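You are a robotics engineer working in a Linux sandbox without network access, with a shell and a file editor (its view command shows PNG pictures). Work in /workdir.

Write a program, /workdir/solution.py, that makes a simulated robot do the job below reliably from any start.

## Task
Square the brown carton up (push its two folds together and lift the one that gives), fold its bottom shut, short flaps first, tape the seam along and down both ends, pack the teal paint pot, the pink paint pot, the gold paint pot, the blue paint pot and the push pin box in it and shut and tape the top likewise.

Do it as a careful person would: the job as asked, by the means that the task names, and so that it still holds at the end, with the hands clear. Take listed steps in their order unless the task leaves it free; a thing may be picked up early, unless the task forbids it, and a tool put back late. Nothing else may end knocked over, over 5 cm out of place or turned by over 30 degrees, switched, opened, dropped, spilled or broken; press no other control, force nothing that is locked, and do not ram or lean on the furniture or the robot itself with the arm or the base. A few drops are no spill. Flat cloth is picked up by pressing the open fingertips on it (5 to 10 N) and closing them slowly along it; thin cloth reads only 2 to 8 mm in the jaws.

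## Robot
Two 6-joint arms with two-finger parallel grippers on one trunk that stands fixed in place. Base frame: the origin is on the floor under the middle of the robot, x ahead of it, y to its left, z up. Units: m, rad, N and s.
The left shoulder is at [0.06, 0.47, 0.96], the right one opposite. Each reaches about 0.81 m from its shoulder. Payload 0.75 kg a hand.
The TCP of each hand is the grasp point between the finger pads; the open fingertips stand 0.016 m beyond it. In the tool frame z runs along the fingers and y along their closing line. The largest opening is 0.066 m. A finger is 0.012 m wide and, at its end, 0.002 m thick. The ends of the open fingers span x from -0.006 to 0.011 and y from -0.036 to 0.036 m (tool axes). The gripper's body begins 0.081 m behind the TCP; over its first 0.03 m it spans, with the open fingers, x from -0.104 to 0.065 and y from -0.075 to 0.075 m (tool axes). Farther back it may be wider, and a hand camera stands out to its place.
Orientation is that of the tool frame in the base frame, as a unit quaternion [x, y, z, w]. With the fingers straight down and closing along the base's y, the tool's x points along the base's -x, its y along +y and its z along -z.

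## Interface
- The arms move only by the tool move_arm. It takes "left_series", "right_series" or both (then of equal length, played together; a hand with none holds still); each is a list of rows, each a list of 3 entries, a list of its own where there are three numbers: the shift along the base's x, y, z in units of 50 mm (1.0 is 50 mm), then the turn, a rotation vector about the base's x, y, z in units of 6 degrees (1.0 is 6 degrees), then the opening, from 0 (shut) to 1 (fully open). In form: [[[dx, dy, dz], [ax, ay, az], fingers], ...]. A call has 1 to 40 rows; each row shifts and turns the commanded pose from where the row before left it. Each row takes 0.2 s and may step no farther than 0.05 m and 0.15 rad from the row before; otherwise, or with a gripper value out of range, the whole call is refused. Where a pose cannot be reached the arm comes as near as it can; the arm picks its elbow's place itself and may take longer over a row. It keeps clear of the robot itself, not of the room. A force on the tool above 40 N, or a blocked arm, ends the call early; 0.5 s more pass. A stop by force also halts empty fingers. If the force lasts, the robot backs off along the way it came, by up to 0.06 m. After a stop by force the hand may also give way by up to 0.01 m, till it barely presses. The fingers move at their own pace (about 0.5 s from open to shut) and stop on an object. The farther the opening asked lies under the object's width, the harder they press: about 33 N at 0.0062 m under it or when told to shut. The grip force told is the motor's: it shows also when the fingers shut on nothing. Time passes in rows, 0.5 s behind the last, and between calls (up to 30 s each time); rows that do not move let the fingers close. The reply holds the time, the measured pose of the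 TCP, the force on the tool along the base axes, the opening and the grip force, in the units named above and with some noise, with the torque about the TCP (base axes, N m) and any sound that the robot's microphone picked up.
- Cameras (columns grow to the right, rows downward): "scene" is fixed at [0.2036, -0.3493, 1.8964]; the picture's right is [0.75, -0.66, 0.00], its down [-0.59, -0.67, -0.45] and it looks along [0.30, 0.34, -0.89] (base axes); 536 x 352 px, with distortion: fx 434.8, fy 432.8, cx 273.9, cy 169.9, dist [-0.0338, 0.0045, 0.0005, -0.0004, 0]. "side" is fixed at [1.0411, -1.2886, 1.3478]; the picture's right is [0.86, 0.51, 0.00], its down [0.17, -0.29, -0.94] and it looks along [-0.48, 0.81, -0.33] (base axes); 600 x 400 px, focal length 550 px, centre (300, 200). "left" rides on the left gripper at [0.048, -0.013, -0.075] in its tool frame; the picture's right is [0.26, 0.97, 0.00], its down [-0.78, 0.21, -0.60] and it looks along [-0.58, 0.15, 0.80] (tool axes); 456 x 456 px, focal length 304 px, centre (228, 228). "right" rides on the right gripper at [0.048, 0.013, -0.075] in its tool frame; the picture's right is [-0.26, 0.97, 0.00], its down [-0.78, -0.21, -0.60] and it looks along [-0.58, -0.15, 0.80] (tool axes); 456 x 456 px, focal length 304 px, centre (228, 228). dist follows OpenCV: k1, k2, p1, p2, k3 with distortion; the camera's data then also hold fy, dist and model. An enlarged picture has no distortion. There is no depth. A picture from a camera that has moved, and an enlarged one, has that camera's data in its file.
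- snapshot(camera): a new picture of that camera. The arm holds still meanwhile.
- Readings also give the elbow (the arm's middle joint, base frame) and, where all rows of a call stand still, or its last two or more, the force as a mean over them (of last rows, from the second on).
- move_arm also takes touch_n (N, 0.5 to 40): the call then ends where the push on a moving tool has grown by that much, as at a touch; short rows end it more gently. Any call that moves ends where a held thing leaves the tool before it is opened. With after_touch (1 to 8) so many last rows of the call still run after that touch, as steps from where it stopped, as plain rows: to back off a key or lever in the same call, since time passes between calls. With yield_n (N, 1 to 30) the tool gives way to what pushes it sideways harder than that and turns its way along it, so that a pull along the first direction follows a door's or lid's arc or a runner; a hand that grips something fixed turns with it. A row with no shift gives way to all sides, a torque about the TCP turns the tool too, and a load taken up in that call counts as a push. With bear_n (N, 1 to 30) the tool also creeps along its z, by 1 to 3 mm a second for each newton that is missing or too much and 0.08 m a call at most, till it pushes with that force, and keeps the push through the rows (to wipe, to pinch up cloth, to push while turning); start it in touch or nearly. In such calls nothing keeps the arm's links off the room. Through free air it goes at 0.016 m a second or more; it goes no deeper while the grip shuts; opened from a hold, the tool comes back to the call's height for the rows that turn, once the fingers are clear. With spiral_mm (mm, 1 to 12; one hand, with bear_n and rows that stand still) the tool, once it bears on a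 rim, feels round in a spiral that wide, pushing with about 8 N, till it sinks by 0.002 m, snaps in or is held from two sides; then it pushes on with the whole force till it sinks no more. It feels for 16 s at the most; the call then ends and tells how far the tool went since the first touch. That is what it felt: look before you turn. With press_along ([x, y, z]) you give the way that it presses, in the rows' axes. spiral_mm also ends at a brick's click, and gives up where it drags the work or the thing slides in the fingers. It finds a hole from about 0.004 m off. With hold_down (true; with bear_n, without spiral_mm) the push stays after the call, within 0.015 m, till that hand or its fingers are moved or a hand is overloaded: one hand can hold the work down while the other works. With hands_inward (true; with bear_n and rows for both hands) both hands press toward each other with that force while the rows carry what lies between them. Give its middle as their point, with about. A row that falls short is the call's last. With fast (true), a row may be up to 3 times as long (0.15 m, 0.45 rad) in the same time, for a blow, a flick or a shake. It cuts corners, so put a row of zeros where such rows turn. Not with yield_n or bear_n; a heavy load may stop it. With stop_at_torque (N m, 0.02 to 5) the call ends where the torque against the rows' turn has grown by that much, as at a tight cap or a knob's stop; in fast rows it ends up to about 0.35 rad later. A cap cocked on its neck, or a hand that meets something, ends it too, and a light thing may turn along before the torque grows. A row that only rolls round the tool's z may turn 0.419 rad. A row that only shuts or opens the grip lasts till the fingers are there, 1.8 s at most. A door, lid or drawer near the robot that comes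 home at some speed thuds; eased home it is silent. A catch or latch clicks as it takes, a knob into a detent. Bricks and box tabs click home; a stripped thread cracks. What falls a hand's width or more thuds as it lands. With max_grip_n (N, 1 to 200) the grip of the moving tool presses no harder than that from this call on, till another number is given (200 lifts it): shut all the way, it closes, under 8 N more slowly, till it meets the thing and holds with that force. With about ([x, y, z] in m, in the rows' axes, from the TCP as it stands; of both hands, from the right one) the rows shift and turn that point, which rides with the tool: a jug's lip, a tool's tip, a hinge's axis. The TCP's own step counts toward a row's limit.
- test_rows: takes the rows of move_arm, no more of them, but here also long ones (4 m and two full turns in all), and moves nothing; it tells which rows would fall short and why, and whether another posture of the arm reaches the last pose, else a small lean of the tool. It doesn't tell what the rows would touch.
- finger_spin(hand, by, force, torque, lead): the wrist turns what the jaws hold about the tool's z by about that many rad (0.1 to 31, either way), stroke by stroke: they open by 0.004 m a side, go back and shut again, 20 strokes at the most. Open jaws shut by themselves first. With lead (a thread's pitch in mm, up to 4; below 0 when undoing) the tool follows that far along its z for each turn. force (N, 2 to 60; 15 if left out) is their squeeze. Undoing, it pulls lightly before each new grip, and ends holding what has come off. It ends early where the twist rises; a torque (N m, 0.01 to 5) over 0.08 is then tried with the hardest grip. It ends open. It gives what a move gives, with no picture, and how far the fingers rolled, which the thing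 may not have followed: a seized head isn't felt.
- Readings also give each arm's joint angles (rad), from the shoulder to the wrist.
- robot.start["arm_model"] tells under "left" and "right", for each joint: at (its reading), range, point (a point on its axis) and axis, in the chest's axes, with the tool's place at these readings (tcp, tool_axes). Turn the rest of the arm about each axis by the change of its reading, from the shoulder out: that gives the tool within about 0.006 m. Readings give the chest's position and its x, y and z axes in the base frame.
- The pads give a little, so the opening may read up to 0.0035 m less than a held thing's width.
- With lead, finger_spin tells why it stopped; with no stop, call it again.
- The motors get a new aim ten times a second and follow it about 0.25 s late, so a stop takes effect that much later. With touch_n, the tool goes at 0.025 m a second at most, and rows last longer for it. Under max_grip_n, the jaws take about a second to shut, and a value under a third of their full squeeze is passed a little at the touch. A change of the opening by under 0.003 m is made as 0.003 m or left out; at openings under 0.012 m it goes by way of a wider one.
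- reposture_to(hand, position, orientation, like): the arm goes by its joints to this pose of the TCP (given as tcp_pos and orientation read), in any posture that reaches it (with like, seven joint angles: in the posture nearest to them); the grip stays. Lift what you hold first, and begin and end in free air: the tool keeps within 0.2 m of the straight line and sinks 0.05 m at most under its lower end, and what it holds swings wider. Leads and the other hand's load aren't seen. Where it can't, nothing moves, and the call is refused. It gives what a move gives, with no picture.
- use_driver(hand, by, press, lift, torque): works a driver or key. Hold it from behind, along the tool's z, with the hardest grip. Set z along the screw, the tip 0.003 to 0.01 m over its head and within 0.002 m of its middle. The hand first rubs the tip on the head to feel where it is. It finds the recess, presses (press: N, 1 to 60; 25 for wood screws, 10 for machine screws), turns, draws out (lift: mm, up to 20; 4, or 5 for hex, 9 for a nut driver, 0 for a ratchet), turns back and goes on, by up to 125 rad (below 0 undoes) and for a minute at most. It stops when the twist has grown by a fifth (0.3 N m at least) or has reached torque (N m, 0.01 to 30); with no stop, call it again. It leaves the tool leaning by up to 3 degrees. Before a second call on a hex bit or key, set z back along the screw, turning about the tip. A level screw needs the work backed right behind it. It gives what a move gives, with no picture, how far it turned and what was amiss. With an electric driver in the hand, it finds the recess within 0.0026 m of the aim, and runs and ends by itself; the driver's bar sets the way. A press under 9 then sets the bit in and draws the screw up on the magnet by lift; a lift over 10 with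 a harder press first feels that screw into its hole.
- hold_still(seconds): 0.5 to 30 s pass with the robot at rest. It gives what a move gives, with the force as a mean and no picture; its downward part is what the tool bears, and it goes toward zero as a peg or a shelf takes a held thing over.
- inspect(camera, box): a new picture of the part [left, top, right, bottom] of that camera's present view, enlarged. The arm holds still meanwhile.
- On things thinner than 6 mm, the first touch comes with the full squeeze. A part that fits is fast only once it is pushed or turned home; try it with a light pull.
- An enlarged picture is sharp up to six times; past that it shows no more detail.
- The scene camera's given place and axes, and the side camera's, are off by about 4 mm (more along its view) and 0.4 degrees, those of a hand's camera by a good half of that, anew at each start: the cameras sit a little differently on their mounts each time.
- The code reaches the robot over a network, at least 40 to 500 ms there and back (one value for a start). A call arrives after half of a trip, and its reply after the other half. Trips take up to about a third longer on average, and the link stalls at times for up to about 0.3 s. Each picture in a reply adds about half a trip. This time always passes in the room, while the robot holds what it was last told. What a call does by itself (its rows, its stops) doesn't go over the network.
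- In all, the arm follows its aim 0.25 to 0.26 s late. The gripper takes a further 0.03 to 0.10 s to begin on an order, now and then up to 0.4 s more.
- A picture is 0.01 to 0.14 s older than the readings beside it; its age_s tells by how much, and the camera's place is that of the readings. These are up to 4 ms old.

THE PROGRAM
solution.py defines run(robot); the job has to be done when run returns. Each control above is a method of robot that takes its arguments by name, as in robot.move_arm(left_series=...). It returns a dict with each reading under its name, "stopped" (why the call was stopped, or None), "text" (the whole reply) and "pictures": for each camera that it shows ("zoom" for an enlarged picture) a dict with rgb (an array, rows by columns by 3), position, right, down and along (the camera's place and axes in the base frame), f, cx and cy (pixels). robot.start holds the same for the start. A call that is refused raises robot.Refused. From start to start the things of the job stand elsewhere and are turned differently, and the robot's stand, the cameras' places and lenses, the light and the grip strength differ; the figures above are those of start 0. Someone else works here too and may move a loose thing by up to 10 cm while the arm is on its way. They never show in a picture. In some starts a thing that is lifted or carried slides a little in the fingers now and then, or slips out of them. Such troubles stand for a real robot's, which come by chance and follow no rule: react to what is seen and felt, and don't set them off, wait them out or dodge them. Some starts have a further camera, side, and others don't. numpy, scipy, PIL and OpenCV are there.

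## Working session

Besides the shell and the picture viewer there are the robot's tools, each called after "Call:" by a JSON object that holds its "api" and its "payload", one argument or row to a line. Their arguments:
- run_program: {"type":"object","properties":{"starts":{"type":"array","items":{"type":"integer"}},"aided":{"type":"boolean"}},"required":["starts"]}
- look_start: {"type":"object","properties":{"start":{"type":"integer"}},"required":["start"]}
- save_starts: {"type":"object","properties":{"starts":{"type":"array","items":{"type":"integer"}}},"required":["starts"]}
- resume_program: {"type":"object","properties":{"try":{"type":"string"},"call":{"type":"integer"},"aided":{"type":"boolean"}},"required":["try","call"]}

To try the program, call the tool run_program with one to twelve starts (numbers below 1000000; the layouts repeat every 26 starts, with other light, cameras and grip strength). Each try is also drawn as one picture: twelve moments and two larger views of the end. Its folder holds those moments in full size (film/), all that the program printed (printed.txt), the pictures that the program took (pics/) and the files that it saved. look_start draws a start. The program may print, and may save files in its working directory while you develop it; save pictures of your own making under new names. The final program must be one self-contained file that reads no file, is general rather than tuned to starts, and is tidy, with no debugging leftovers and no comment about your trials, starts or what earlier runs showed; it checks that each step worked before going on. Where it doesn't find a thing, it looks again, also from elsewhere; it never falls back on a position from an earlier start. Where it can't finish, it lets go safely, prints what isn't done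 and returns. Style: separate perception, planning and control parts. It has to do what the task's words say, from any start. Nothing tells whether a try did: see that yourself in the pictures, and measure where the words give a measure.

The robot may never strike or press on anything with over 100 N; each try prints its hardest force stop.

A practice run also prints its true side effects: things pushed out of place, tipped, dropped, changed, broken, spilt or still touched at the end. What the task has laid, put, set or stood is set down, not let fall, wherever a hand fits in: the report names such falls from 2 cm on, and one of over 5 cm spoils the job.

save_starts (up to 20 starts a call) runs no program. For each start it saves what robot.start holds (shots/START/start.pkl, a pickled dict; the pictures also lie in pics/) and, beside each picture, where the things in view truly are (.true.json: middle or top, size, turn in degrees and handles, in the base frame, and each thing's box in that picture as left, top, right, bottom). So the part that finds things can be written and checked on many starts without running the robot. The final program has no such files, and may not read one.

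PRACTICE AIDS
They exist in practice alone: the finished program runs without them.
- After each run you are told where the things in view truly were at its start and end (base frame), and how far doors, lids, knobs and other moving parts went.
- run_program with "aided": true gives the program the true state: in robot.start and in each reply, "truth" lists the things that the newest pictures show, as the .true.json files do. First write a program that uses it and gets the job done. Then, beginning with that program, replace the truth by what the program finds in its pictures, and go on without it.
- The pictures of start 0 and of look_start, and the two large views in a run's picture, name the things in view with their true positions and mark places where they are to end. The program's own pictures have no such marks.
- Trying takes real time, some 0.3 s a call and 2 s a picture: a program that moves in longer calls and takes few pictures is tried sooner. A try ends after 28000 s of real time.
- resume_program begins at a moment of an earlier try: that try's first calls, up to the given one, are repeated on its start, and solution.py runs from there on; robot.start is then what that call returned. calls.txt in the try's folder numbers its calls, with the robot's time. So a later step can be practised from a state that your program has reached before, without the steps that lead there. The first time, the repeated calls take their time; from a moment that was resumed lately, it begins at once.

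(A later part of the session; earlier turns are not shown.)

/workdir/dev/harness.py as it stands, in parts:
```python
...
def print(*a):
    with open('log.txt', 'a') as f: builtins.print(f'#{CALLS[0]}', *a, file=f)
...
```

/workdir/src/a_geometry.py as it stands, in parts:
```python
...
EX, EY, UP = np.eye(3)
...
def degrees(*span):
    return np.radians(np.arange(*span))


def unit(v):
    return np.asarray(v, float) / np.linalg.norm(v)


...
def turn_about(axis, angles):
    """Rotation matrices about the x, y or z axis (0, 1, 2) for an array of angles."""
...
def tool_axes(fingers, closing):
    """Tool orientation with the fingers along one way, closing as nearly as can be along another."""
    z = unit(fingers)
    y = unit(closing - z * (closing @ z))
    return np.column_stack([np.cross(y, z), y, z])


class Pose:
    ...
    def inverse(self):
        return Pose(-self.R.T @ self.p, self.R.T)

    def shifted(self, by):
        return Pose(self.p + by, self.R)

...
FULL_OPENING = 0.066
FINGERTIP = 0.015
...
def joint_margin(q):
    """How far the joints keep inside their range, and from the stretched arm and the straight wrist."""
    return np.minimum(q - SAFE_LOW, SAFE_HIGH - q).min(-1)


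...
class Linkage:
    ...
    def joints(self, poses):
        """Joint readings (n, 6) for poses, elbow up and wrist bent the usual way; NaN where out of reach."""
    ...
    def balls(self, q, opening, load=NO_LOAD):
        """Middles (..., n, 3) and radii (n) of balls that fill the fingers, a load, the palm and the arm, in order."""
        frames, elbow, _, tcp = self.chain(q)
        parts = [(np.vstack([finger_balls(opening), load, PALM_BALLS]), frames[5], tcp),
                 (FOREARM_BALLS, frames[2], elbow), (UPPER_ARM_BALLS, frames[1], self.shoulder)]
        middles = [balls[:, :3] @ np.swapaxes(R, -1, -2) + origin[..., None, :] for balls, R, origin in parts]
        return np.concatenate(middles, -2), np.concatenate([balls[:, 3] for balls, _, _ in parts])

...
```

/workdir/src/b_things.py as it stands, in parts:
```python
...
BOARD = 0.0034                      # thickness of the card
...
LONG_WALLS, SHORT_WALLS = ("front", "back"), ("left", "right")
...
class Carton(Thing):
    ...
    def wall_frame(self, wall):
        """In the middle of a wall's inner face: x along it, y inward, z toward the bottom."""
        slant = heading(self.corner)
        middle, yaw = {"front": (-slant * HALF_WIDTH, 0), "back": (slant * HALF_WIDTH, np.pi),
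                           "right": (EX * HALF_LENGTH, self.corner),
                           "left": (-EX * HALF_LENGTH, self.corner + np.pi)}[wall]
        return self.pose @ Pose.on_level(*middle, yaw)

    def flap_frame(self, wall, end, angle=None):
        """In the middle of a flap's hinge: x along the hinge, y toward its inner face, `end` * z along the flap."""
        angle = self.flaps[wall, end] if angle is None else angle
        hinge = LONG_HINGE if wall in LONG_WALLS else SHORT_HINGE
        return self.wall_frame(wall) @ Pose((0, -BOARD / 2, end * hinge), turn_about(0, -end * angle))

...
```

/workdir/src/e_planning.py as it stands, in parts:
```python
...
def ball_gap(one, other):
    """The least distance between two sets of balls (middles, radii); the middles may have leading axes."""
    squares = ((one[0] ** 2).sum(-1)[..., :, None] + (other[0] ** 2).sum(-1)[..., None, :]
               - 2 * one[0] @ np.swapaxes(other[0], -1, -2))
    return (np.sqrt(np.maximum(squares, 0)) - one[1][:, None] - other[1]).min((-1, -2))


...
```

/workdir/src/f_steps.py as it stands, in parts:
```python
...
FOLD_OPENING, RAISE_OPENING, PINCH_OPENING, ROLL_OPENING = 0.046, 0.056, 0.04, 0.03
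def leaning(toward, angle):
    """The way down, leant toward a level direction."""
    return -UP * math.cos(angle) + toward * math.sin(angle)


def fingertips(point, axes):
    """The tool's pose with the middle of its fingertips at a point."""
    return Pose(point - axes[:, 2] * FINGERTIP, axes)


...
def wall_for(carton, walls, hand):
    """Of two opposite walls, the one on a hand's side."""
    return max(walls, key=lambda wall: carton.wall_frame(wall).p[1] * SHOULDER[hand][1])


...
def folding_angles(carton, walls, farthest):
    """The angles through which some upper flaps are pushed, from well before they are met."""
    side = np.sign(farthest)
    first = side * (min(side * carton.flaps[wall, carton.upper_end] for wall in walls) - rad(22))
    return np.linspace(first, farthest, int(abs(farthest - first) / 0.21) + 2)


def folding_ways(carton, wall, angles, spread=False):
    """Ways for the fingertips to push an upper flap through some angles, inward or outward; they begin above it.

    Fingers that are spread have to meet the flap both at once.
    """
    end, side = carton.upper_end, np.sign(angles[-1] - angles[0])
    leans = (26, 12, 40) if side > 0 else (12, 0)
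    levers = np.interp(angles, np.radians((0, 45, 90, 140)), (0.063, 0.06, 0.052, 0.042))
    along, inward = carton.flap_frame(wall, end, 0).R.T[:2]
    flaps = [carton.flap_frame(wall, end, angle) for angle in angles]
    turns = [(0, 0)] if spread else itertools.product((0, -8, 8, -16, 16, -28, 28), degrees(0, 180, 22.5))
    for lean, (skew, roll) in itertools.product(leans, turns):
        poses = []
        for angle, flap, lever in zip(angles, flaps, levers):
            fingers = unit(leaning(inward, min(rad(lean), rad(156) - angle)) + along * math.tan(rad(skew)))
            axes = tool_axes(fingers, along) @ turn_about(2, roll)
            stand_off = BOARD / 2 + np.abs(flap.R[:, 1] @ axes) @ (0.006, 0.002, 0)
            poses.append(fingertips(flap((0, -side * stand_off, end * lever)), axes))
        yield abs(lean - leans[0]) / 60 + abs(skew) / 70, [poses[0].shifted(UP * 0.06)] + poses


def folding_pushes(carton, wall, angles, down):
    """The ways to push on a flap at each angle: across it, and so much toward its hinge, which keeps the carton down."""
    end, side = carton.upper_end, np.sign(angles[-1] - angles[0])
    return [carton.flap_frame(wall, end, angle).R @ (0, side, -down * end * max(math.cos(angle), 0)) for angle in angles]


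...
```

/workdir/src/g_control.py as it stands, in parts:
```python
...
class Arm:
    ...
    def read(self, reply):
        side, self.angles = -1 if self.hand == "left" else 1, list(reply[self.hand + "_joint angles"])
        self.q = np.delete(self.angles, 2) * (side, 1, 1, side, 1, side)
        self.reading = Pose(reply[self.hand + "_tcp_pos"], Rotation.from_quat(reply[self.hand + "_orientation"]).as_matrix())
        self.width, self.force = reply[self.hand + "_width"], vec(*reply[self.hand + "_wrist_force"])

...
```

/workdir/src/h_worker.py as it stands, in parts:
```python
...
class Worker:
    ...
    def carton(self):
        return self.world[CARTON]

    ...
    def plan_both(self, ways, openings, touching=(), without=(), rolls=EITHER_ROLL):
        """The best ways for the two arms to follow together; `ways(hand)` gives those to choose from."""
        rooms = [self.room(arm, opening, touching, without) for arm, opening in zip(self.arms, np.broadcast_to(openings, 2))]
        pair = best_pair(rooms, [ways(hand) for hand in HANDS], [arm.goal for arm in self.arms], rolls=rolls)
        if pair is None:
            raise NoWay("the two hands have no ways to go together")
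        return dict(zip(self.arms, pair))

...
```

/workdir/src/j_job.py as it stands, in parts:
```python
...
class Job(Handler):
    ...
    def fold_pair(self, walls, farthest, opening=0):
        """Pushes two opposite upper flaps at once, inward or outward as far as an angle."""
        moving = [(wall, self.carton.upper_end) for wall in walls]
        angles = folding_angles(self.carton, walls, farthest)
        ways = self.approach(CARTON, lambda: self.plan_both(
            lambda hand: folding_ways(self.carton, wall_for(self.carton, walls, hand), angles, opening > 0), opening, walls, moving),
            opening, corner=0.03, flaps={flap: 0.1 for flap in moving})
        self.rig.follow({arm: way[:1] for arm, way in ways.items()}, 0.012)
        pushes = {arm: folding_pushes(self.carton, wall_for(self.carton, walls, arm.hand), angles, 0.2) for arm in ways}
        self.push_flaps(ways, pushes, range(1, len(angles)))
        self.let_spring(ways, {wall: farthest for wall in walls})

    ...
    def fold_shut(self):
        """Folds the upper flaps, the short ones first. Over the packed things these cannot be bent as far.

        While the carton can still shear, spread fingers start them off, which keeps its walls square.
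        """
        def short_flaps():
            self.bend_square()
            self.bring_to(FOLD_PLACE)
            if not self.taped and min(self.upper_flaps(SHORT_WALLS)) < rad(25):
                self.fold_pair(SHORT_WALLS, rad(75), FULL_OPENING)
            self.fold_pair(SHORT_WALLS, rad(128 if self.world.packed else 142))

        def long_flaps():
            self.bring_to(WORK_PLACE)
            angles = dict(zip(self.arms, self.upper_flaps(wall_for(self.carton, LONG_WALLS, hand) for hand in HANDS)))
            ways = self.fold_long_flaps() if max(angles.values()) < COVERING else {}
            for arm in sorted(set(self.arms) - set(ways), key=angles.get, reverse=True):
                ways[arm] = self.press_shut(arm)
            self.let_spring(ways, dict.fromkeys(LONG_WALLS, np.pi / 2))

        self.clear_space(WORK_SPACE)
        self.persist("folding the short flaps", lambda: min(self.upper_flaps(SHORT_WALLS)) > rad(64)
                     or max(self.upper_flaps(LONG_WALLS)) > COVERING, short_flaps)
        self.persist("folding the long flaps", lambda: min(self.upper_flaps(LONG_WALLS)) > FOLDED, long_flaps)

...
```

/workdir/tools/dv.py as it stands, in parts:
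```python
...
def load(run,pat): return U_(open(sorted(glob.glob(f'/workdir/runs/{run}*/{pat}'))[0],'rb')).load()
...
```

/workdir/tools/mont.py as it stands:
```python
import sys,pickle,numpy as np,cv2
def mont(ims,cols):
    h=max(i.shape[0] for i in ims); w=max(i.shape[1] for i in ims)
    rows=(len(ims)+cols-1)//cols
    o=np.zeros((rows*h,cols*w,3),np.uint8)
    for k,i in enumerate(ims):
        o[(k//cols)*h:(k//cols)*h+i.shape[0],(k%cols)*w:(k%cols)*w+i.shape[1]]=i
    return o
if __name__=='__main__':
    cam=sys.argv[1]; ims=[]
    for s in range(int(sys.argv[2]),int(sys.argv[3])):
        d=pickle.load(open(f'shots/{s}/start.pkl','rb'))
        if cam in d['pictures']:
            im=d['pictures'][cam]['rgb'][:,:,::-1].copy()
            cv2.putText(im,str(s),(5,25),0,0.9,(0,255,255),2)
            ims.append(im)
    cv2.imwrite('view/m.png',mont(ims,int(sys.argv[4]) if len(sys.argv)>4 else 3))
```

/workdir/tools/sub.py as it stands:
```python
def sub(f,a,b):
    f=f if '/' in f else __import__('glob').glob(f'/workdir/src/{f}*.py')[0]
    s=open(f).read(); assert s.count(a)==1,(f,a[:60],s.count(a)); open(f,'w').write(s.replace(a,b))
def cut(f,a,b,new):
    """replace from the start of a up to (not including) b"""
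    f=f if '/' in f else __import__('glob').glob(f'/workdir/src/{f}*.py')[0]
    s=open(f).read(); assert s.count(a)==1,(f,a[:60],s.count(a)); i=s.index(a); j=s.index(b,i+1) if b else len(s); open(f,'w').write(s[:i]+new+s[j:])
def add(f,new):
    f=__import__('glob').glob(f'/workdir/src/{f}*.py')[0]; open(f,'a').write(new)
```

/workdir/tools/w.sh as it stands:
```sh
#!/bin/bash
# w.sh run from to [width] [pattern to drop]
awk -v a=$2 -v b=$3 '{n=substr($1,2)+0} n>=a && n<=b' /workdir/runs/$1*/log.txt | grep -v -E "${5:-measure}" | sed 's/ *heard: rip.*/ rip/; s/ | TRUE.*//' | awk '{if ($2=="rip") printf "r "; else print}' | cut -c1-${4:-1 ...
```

```bash
cd /workdir; PYTHONPATH=tools python3 - <<'E'
from sub import *
cut('f','def folding_ways(','def folding_pushes','''def folding_ways(carton, wall, angles, opening=0):
    """Ways for the fingertips to push an upper flap through some angles, inward or outward; they begin above it.

    Open fingers go astride the flap, so that a pad pushes it.
    """
    end, side = carton.upper_end, np.sign(angles[-1] - angles[0])
    leans = (26, 12, 40) if side > 0 else (12, 0)
    levers = np.interp(angles, np.radians((0, 45, 90, 140)), (0.063, 0.06, 0.052, 0.042)) - 0.1 * opening
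    along, inward = carton.flap_frame(wall, end, 0).R.T[:2]
    flaps = [carton.flap_frame(wall, end, angle) for angle in angles]
    for lean, skew, roll in itertools.product(leans, (0, -8, 8, -16, 16, -28, 28), [np.pi / 2] if opening else degrees(0, 180, 22.5)):
        poses = []
        for angle, flap, lever in zip(angles, flaps, levers):
            fingers = unit(leaning(inward, min(rad(lean), rad(156) - angle)) + along * math.tan(rad(skew)))
            axes = tool_axes(fingers, along) @ turn_about(2, roll)
            stand_off = BOARD / 2 + np.abs(flap.R[:, 1] @ axes) @ (0.006, 0.002, 0)
            ahead = axes[:, 1] * math.copysign(opening / 2, axes[:, 1] @ inward)
            poses.append(fingertips(flap((0, -side * stand_off, end * lever)) + ahead, axes))
        yield abs(lean - leans[0]) / 60 + abs(skew) / 70, [poses[0].shifted(UP * 0.06)] + poses


''')
sub('j','angles, opening > 0), opening','angles, opening), opening')
sub('j','self.fold_pair(SHORT_WALLS, rad(75), FULL_OPENING)','self.fold_pair(SHORT_WALLS, rad(60), PINCH_OPENING)')
sub('j','While the carton can still shear, spread fingers start them off, which keeps its walls square.','While the carton can still shear, the pads start them off: on the slippery backs of the fingers it would collapse.')
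E
cat > /tmp/a.py <<'E'
exec(open('/workdir/tools/dv.py').read())
for run in ('138_start52','138_start64','138_start60'):
    job,T=load(run,'cp_square_*'); c=job.carton
    angles=folding_angles(c,SHORT_WALLS,rad(60)); moving=[(w,c.upper_end) for w in SHORT_WALLS]
    ways=job.plan_both(lambda hand: folding_ways(c,wall_for(c,SHORT_WALLS,hand),angles,.04),.04,SHORT_WALLS,moving)
    B=[]
    for arm,w in ways.items():
        wall=wall_for(c,SHORT_WALLS,arm.hand); F=c.wall_frame(wall); q=arm.linkage.joints(w); B.append(arm.linkage.balls(q,.04))
        print(arm.hand,wall,'y',(F.R.T@w[2].R[:,1]).round(2),'z',(F.R.T@w[2].R[:,2]).round(2),'tip',(F.inverse()(w[2]((0.002,0,FINGERTIP)))*1e3).round(), 'margin',joint_margin(q).min().round(2))
    print(ball_gap(*B).round(3))
E
OMP_NUM_THREADS=1 python3 /tmp/a.py 2>&1 | cut -c1-230 | head -40; tools/w.sh 141 395 426 150 'measure|redness'; echo;  tools/w.sh 141 552 590 150 'measure|redness'
```

```text
left left y [ 0.   -0.9  -0.44] z [ 0.    0.44 -0.9 ] tip [ -1.   3. 110.] margin 0.57
right right y [-0.    0.9   0.44] z [ 0.14  0.43 -0.89] tip [  1.   2. 110.] margin 0.45
[0.178 0.178 0.156 0.132 0.108 0.086 0.066 0.049 0.039]
left left y [ 0.   -0.9  -0.44] z [ 0.    0.44 -0.9 ] tip [ -1.   1. 110.] margin 0.54
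right right y [-0.    0.9   0.44] z [ 0.14  0.43 -0.89] tip [  1.   0. 110.] margin 0.44
[0.182 0.182 0.159 0.135 0.11  0.087 0.066 0.049 0.038]
left left y [ 0.   -0.9  -0.44] z [ 0.    0.44 -0.9 ] tip [ -1.   3. 110.] margin 0.6
right right y [-0.    0.9   0.44] z [ 0.14  0.43 -0.89] tip [  1.   2. 110.] margin 0.5
[0.179 0.179 0.156 0.132 0.109 0.087 0.067 0.051 0.041]
#395 gun seen None | hold -60.7 -15.6 -21.4 rot 6.7 -32.4 1.4 EST -61.1 -17.5 -21.6 rot 4.1 -32.6 1.8 fits 105 36 104 16 110
#402      tape 50 -1 28 19 | T 52 2 29 psi -3 C 426 -55 -26 sw 2.2/1.0 grip 10/10
#404      tape 52 -1 22 19 | T 52 2 23 psi -2 C 426 -55 -26 sw 0.8/0.2 grip 13/13
r #406      tape 51 4 11 19 | T 53 -4 12 psi -2 C 426 -53 -26 sw -0.8/0.5 grip 14/16
#408      tape 35 -2 12 19 | T 35 -7 12 psi -3 C 426 -53 -26 sw -1.0/-0.1 grip 10/12
r #410      tape 20 -1 12 19 | T 21 -7 12 psi -3 C 426 -53 -26 sw -0.9/-0.0 grip 11/13
r #412      tape 5 1 11 19 | T 4 -3 12 psi -4 C 426 -53 -26 sw -1.0/0.1 grip 13/15
#414      tape 22 0 26 19 | T 19 -28 29 psi -3 C 426 -53 -26 sw -6.9/0.4 grip 10/13
#415      tape 24 1 10 19 | T 17 -27 14 psi -2 C 426 -53 -26 sw -8.0/0.0 grip 13/15
#417      tape 1 0 11 19 | T -4 -37 14 psi -2 C 426 -53 -26 sw -10.0/0.1 grip 11/14
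#419      tape -15 -1 10 19 | T -23 -50 15 psi -2 C 426 -53 -26 sw -14.1/-0.1 grip 10/14
#421      tape -34 -3 4 19 | T -44 -74 18 psi -2 C 426 -53 -26 sw -22.1/-1.0 grip 11/14
#423     heard: snap 
#423      tape -47 -4 2 18 | T -59 -92 18 psi -3 C 426 -53 -26 sw -28.3/-1.1 grip 10/14
#425      tape -64 -2 5 18 | T -73 -100 17 psi -5 C 426 -53 -26 sw -31.6/-0.6 grip 11/14
#426 trouble with taping the seam: the carton gives way under the roller
#426 > back_off 

r #552      tape -67 -2 11 19 | T -62 -4 12 psi -9 C 427 -53 -25 sw 0.3/0.1 grip 10/12
r #554      tape -82 1 12 19 | T -78 -3 12 psi -10 C 427 -53 -25 sw 0.4/0.4 grip 11/13
r #556      tape -93 0 13 19 | T -88 -4 12 psi -11 C 427 -53 -25 sw 0.4/0.4 grip 10/13
#558      tape -90 -3 18 19 | T -87 -5 19 psi -10 C 427 -53 -25 sw 0.5/-0.2 grip 9/12
#560      tape -88 -2 21 19 | T -85 -4 22 psi -11 C 427 -53 -25 sw 0.7/0.1 grip 10/12
#562      tape -97 -1 21 19 | T -97 1 20 psi -24 C 427 -53 -25 sw 1.7/0.3 grip 10/12
#564      tape -101 0 20 19 | T -96 2 22 psi -40 C 427 -53 -25 sw 2.1/0.5 grip 10/12
#566      tape -105 -3 19 19 | T -101 -2 21 psi -53 C 427 -53 -25 sw 1.7/0.2 grip 7/10
#568      tape -108 -1 22 19 | T -104 -1 25 psi -69 C 427 -53 -25 sw 1.4/0.2 grip 10/12
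#569 gun seen None | hold -60.3 -16.9 -20.9 rot 5.7 -27.2 0.7 EST -63.7 -24.1 -17.9 rot 4.4 -25.4 4.1 fits 39 18 38 7 5
#570      tape -121 -0 17 19 | T -118 2 19 psi -69 C 427 -53 -25 sw 2.0/0.3 grip 10/13
#571 gun seen None | hold -59.8 -16.7 -21.2 rot 5.1 -27.2 1.2 EST -63.7 -24.1 -17.9 rot 4.4 -25.4 4.1 fits 40 21 37 8 4
#572      tape -129 -0 -5 19 | T -126 2 -3 psi -68 C 427 -53 -25 sw 2.0/0.3 grip 10/13
#573 gun seen None | hold -59.4 -16.9 -21.4 rot 5.2 -27.1 1.4 EST -63.7 -24.1 -17.9 rot 4.4 -25.4 4.1 fits 34 20 30 9 3
r #574      tape -116 -2 -6 20 | T -122 -29 -12 psi -66 C 427 -53 -25 sw -8.9/-0.5 grip 9/13
#575 gun seen None | hold -61.8 -18.7 -21.3 rot -5.1 -16.7 4.3 EST -63.7 -24.1 -17.9 rot 4.4 -25.4 4.1 fits 6 26 3 30 3
#576      tape -120 -5 -24 20 | T -123 -33 -30 psi -66 C 427 -53 -25 sw -9.1/-0.3 grip 5/10
#577 gun seen None | hold -61.4 -18.9 -21.6 rot -5.5 -16.3 5.2 EST -59.7 -22.4 -17.9 rot 4.4 -25.4 4.1 fits 9 22 3 31 1
#578      tape -120 -3 -38 20 | T -122 -30 -44 psi -66 C 427 -53 -25 sw -8.7/-0.1 grip 7/11
#579 gun seen None | hold -61.0 -18.7 -21.2 rot -4.9 -16.4 5.3 EST -59.0 -22.0 -17.9 rot 4.4 -25.4 4.1 fits 9 21 3 31 4
#580      tape -120 -3 -46 20 | T -123 -31 -52 psi -66 C 427 -53 -25 sw -8.8/0.0 grip 7/11
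#581 gun seen None | hold -60.5 -18.3 -21.2 rot -5.1 -16.2 5.2 EST -58.4 -21.8 -17.9 rot 4.4 -25.4 4.1 fits 7 21 5 30 2
#582      tape -133 -4 -44 20 | T -133 -33 -50 psi -66 C 427 -53 -25 sw -8.9/0.2 grip 5/9
#583     heard: snap 
#585 > put_back right
#586 gun seen None | hold -61.7 -17.3 -21.0 rot -1.2 -20.4 3.3 EST -58.1 -21.7 -17.9 rot 4.4 -25.4 4.1 fits 15 36 11 21 8
#589 gun seen None | hold -61.4 -19.4 -22.6 rot 2.3 -40.5 2.5 EST -60.0 -21.7 -21.4 rot 5.2 -38.8 4.2 fits 38 6 72 3 77
```

```bash
cd /workdir && ls && wc -l src/*.py && cat dev/t.py && cat tools/b.sh
```

```text
__pycache__
dev
old
pics
runs
shots
solution.py
src
start0
tools
view
   273 src/a_geometry.py
   159 src/b_things.py
   187 src/c_vision.py
   125 src/d_finding.py
   219 src/e_planning.py
   347 src/f_steps.py
   252 src/g_control.py
   248 src/h_worker.py
   134 src/i_items.py
   583 src/j_job.py
    15 src/k_run.py
  2542 total
RESUME=[('138_start52','square'),('138_start64','square'),('138_start57','square')]
def way(carton, wall, lean, roll, lever, op, ys):
    F = carton.flap_frame(wall, BOTTOM, 0); along, inward = F.R.T[:2]; push = unit(level(carton.pose.p - F.p))
    axes = tool_axes(leaning(inward, rad(lean)), inward if roll else along)
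    off = BOARD / 2 + (0 if roll else .006 * math.cos(rad(lean)))
    P_ = [fingertips(F((0, -off, lever)) + push * y + axes[:, 1] * op / 2 * bool(roll), axes) for y in ys]
    return [(0, [P_[0].shifted(UP * .06)] + P_)]
def tv(n):
    return [t['now'] for k, t in TRUE.items() if n in k][0]
def trial(job):
    DRAW[0]=0; QUIET[0]=1
    job.steer(SHORT_WALLS, FOLD_PLACE, np.radians((56, 76)))
    job.world.put(job.carton.changed(corner=rad(75)))
    ys = [-.012] + list(np.arange(0, .03, .003))
    moving = [(w, BOTTOM) for w in SHORT_WALLS]
    for lean, roll, lever, op in ((0, 90, .063, .04), (14, 90, .063, .04), (28, 90, .063, .04), (40, 0, .063, .066), (26, 0, .063, .066)):
        try:
            ways = job.approach(CARTON, lambda: job.plan_both(lambda h: way(job.carton, wall_for(job.carton, SHORT_WALLS, h), lean, roll, lever, op, ys), op, SHORT_WALLS, moving), op, corner=.1, flaps={f: .1 for f in moving})
        except Trouble as e:
            print(lean, roll, lever, op, e); continue
        job.rig.follow({a: w[:1] for a, w in ways.items()}, .012)
        out = []; c0 = tv('left wall')
        for i in range(1, len(ys)):
            inw = {a: unit(level(job.carton.pose.p - job.carton.wall_frame(wall_for(job.carton, SHORT_WALLS, a.hand)).p)) for a in ways}
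            job.rig.follow({a: [w[i]] for a, w in ways.items()}, pushes={a: inw[a] * ys[i] * 170 for a in ways})
            out.append(f"{tv('left wall'):.0f}/{tv('left bottom'):.0f}")
            if tv('left wall') < c0 - 6 or tv('left bottom') > 15: break
        print(lean, roll, lever, op, f'from {c0:.0f}', *out, TRUE['brown carton']['yaw'])
        job.rig.follow({a: [w[0], w[0].shifted(UP * .06)] for a, w in ways.items()}, pushes={a: NO_PUSH for a in ways})
        print('   back', angles())
#!/bin/bash
# build a development version: b.sh trialfile
cd /workdir; cat src/*.py dev/harness.py dev/$1.py > solution.py; python3 -m py_compile solution.py && python3 -m pyflakes solution.py 2>/dev/null | grep -v redefinition; true
```

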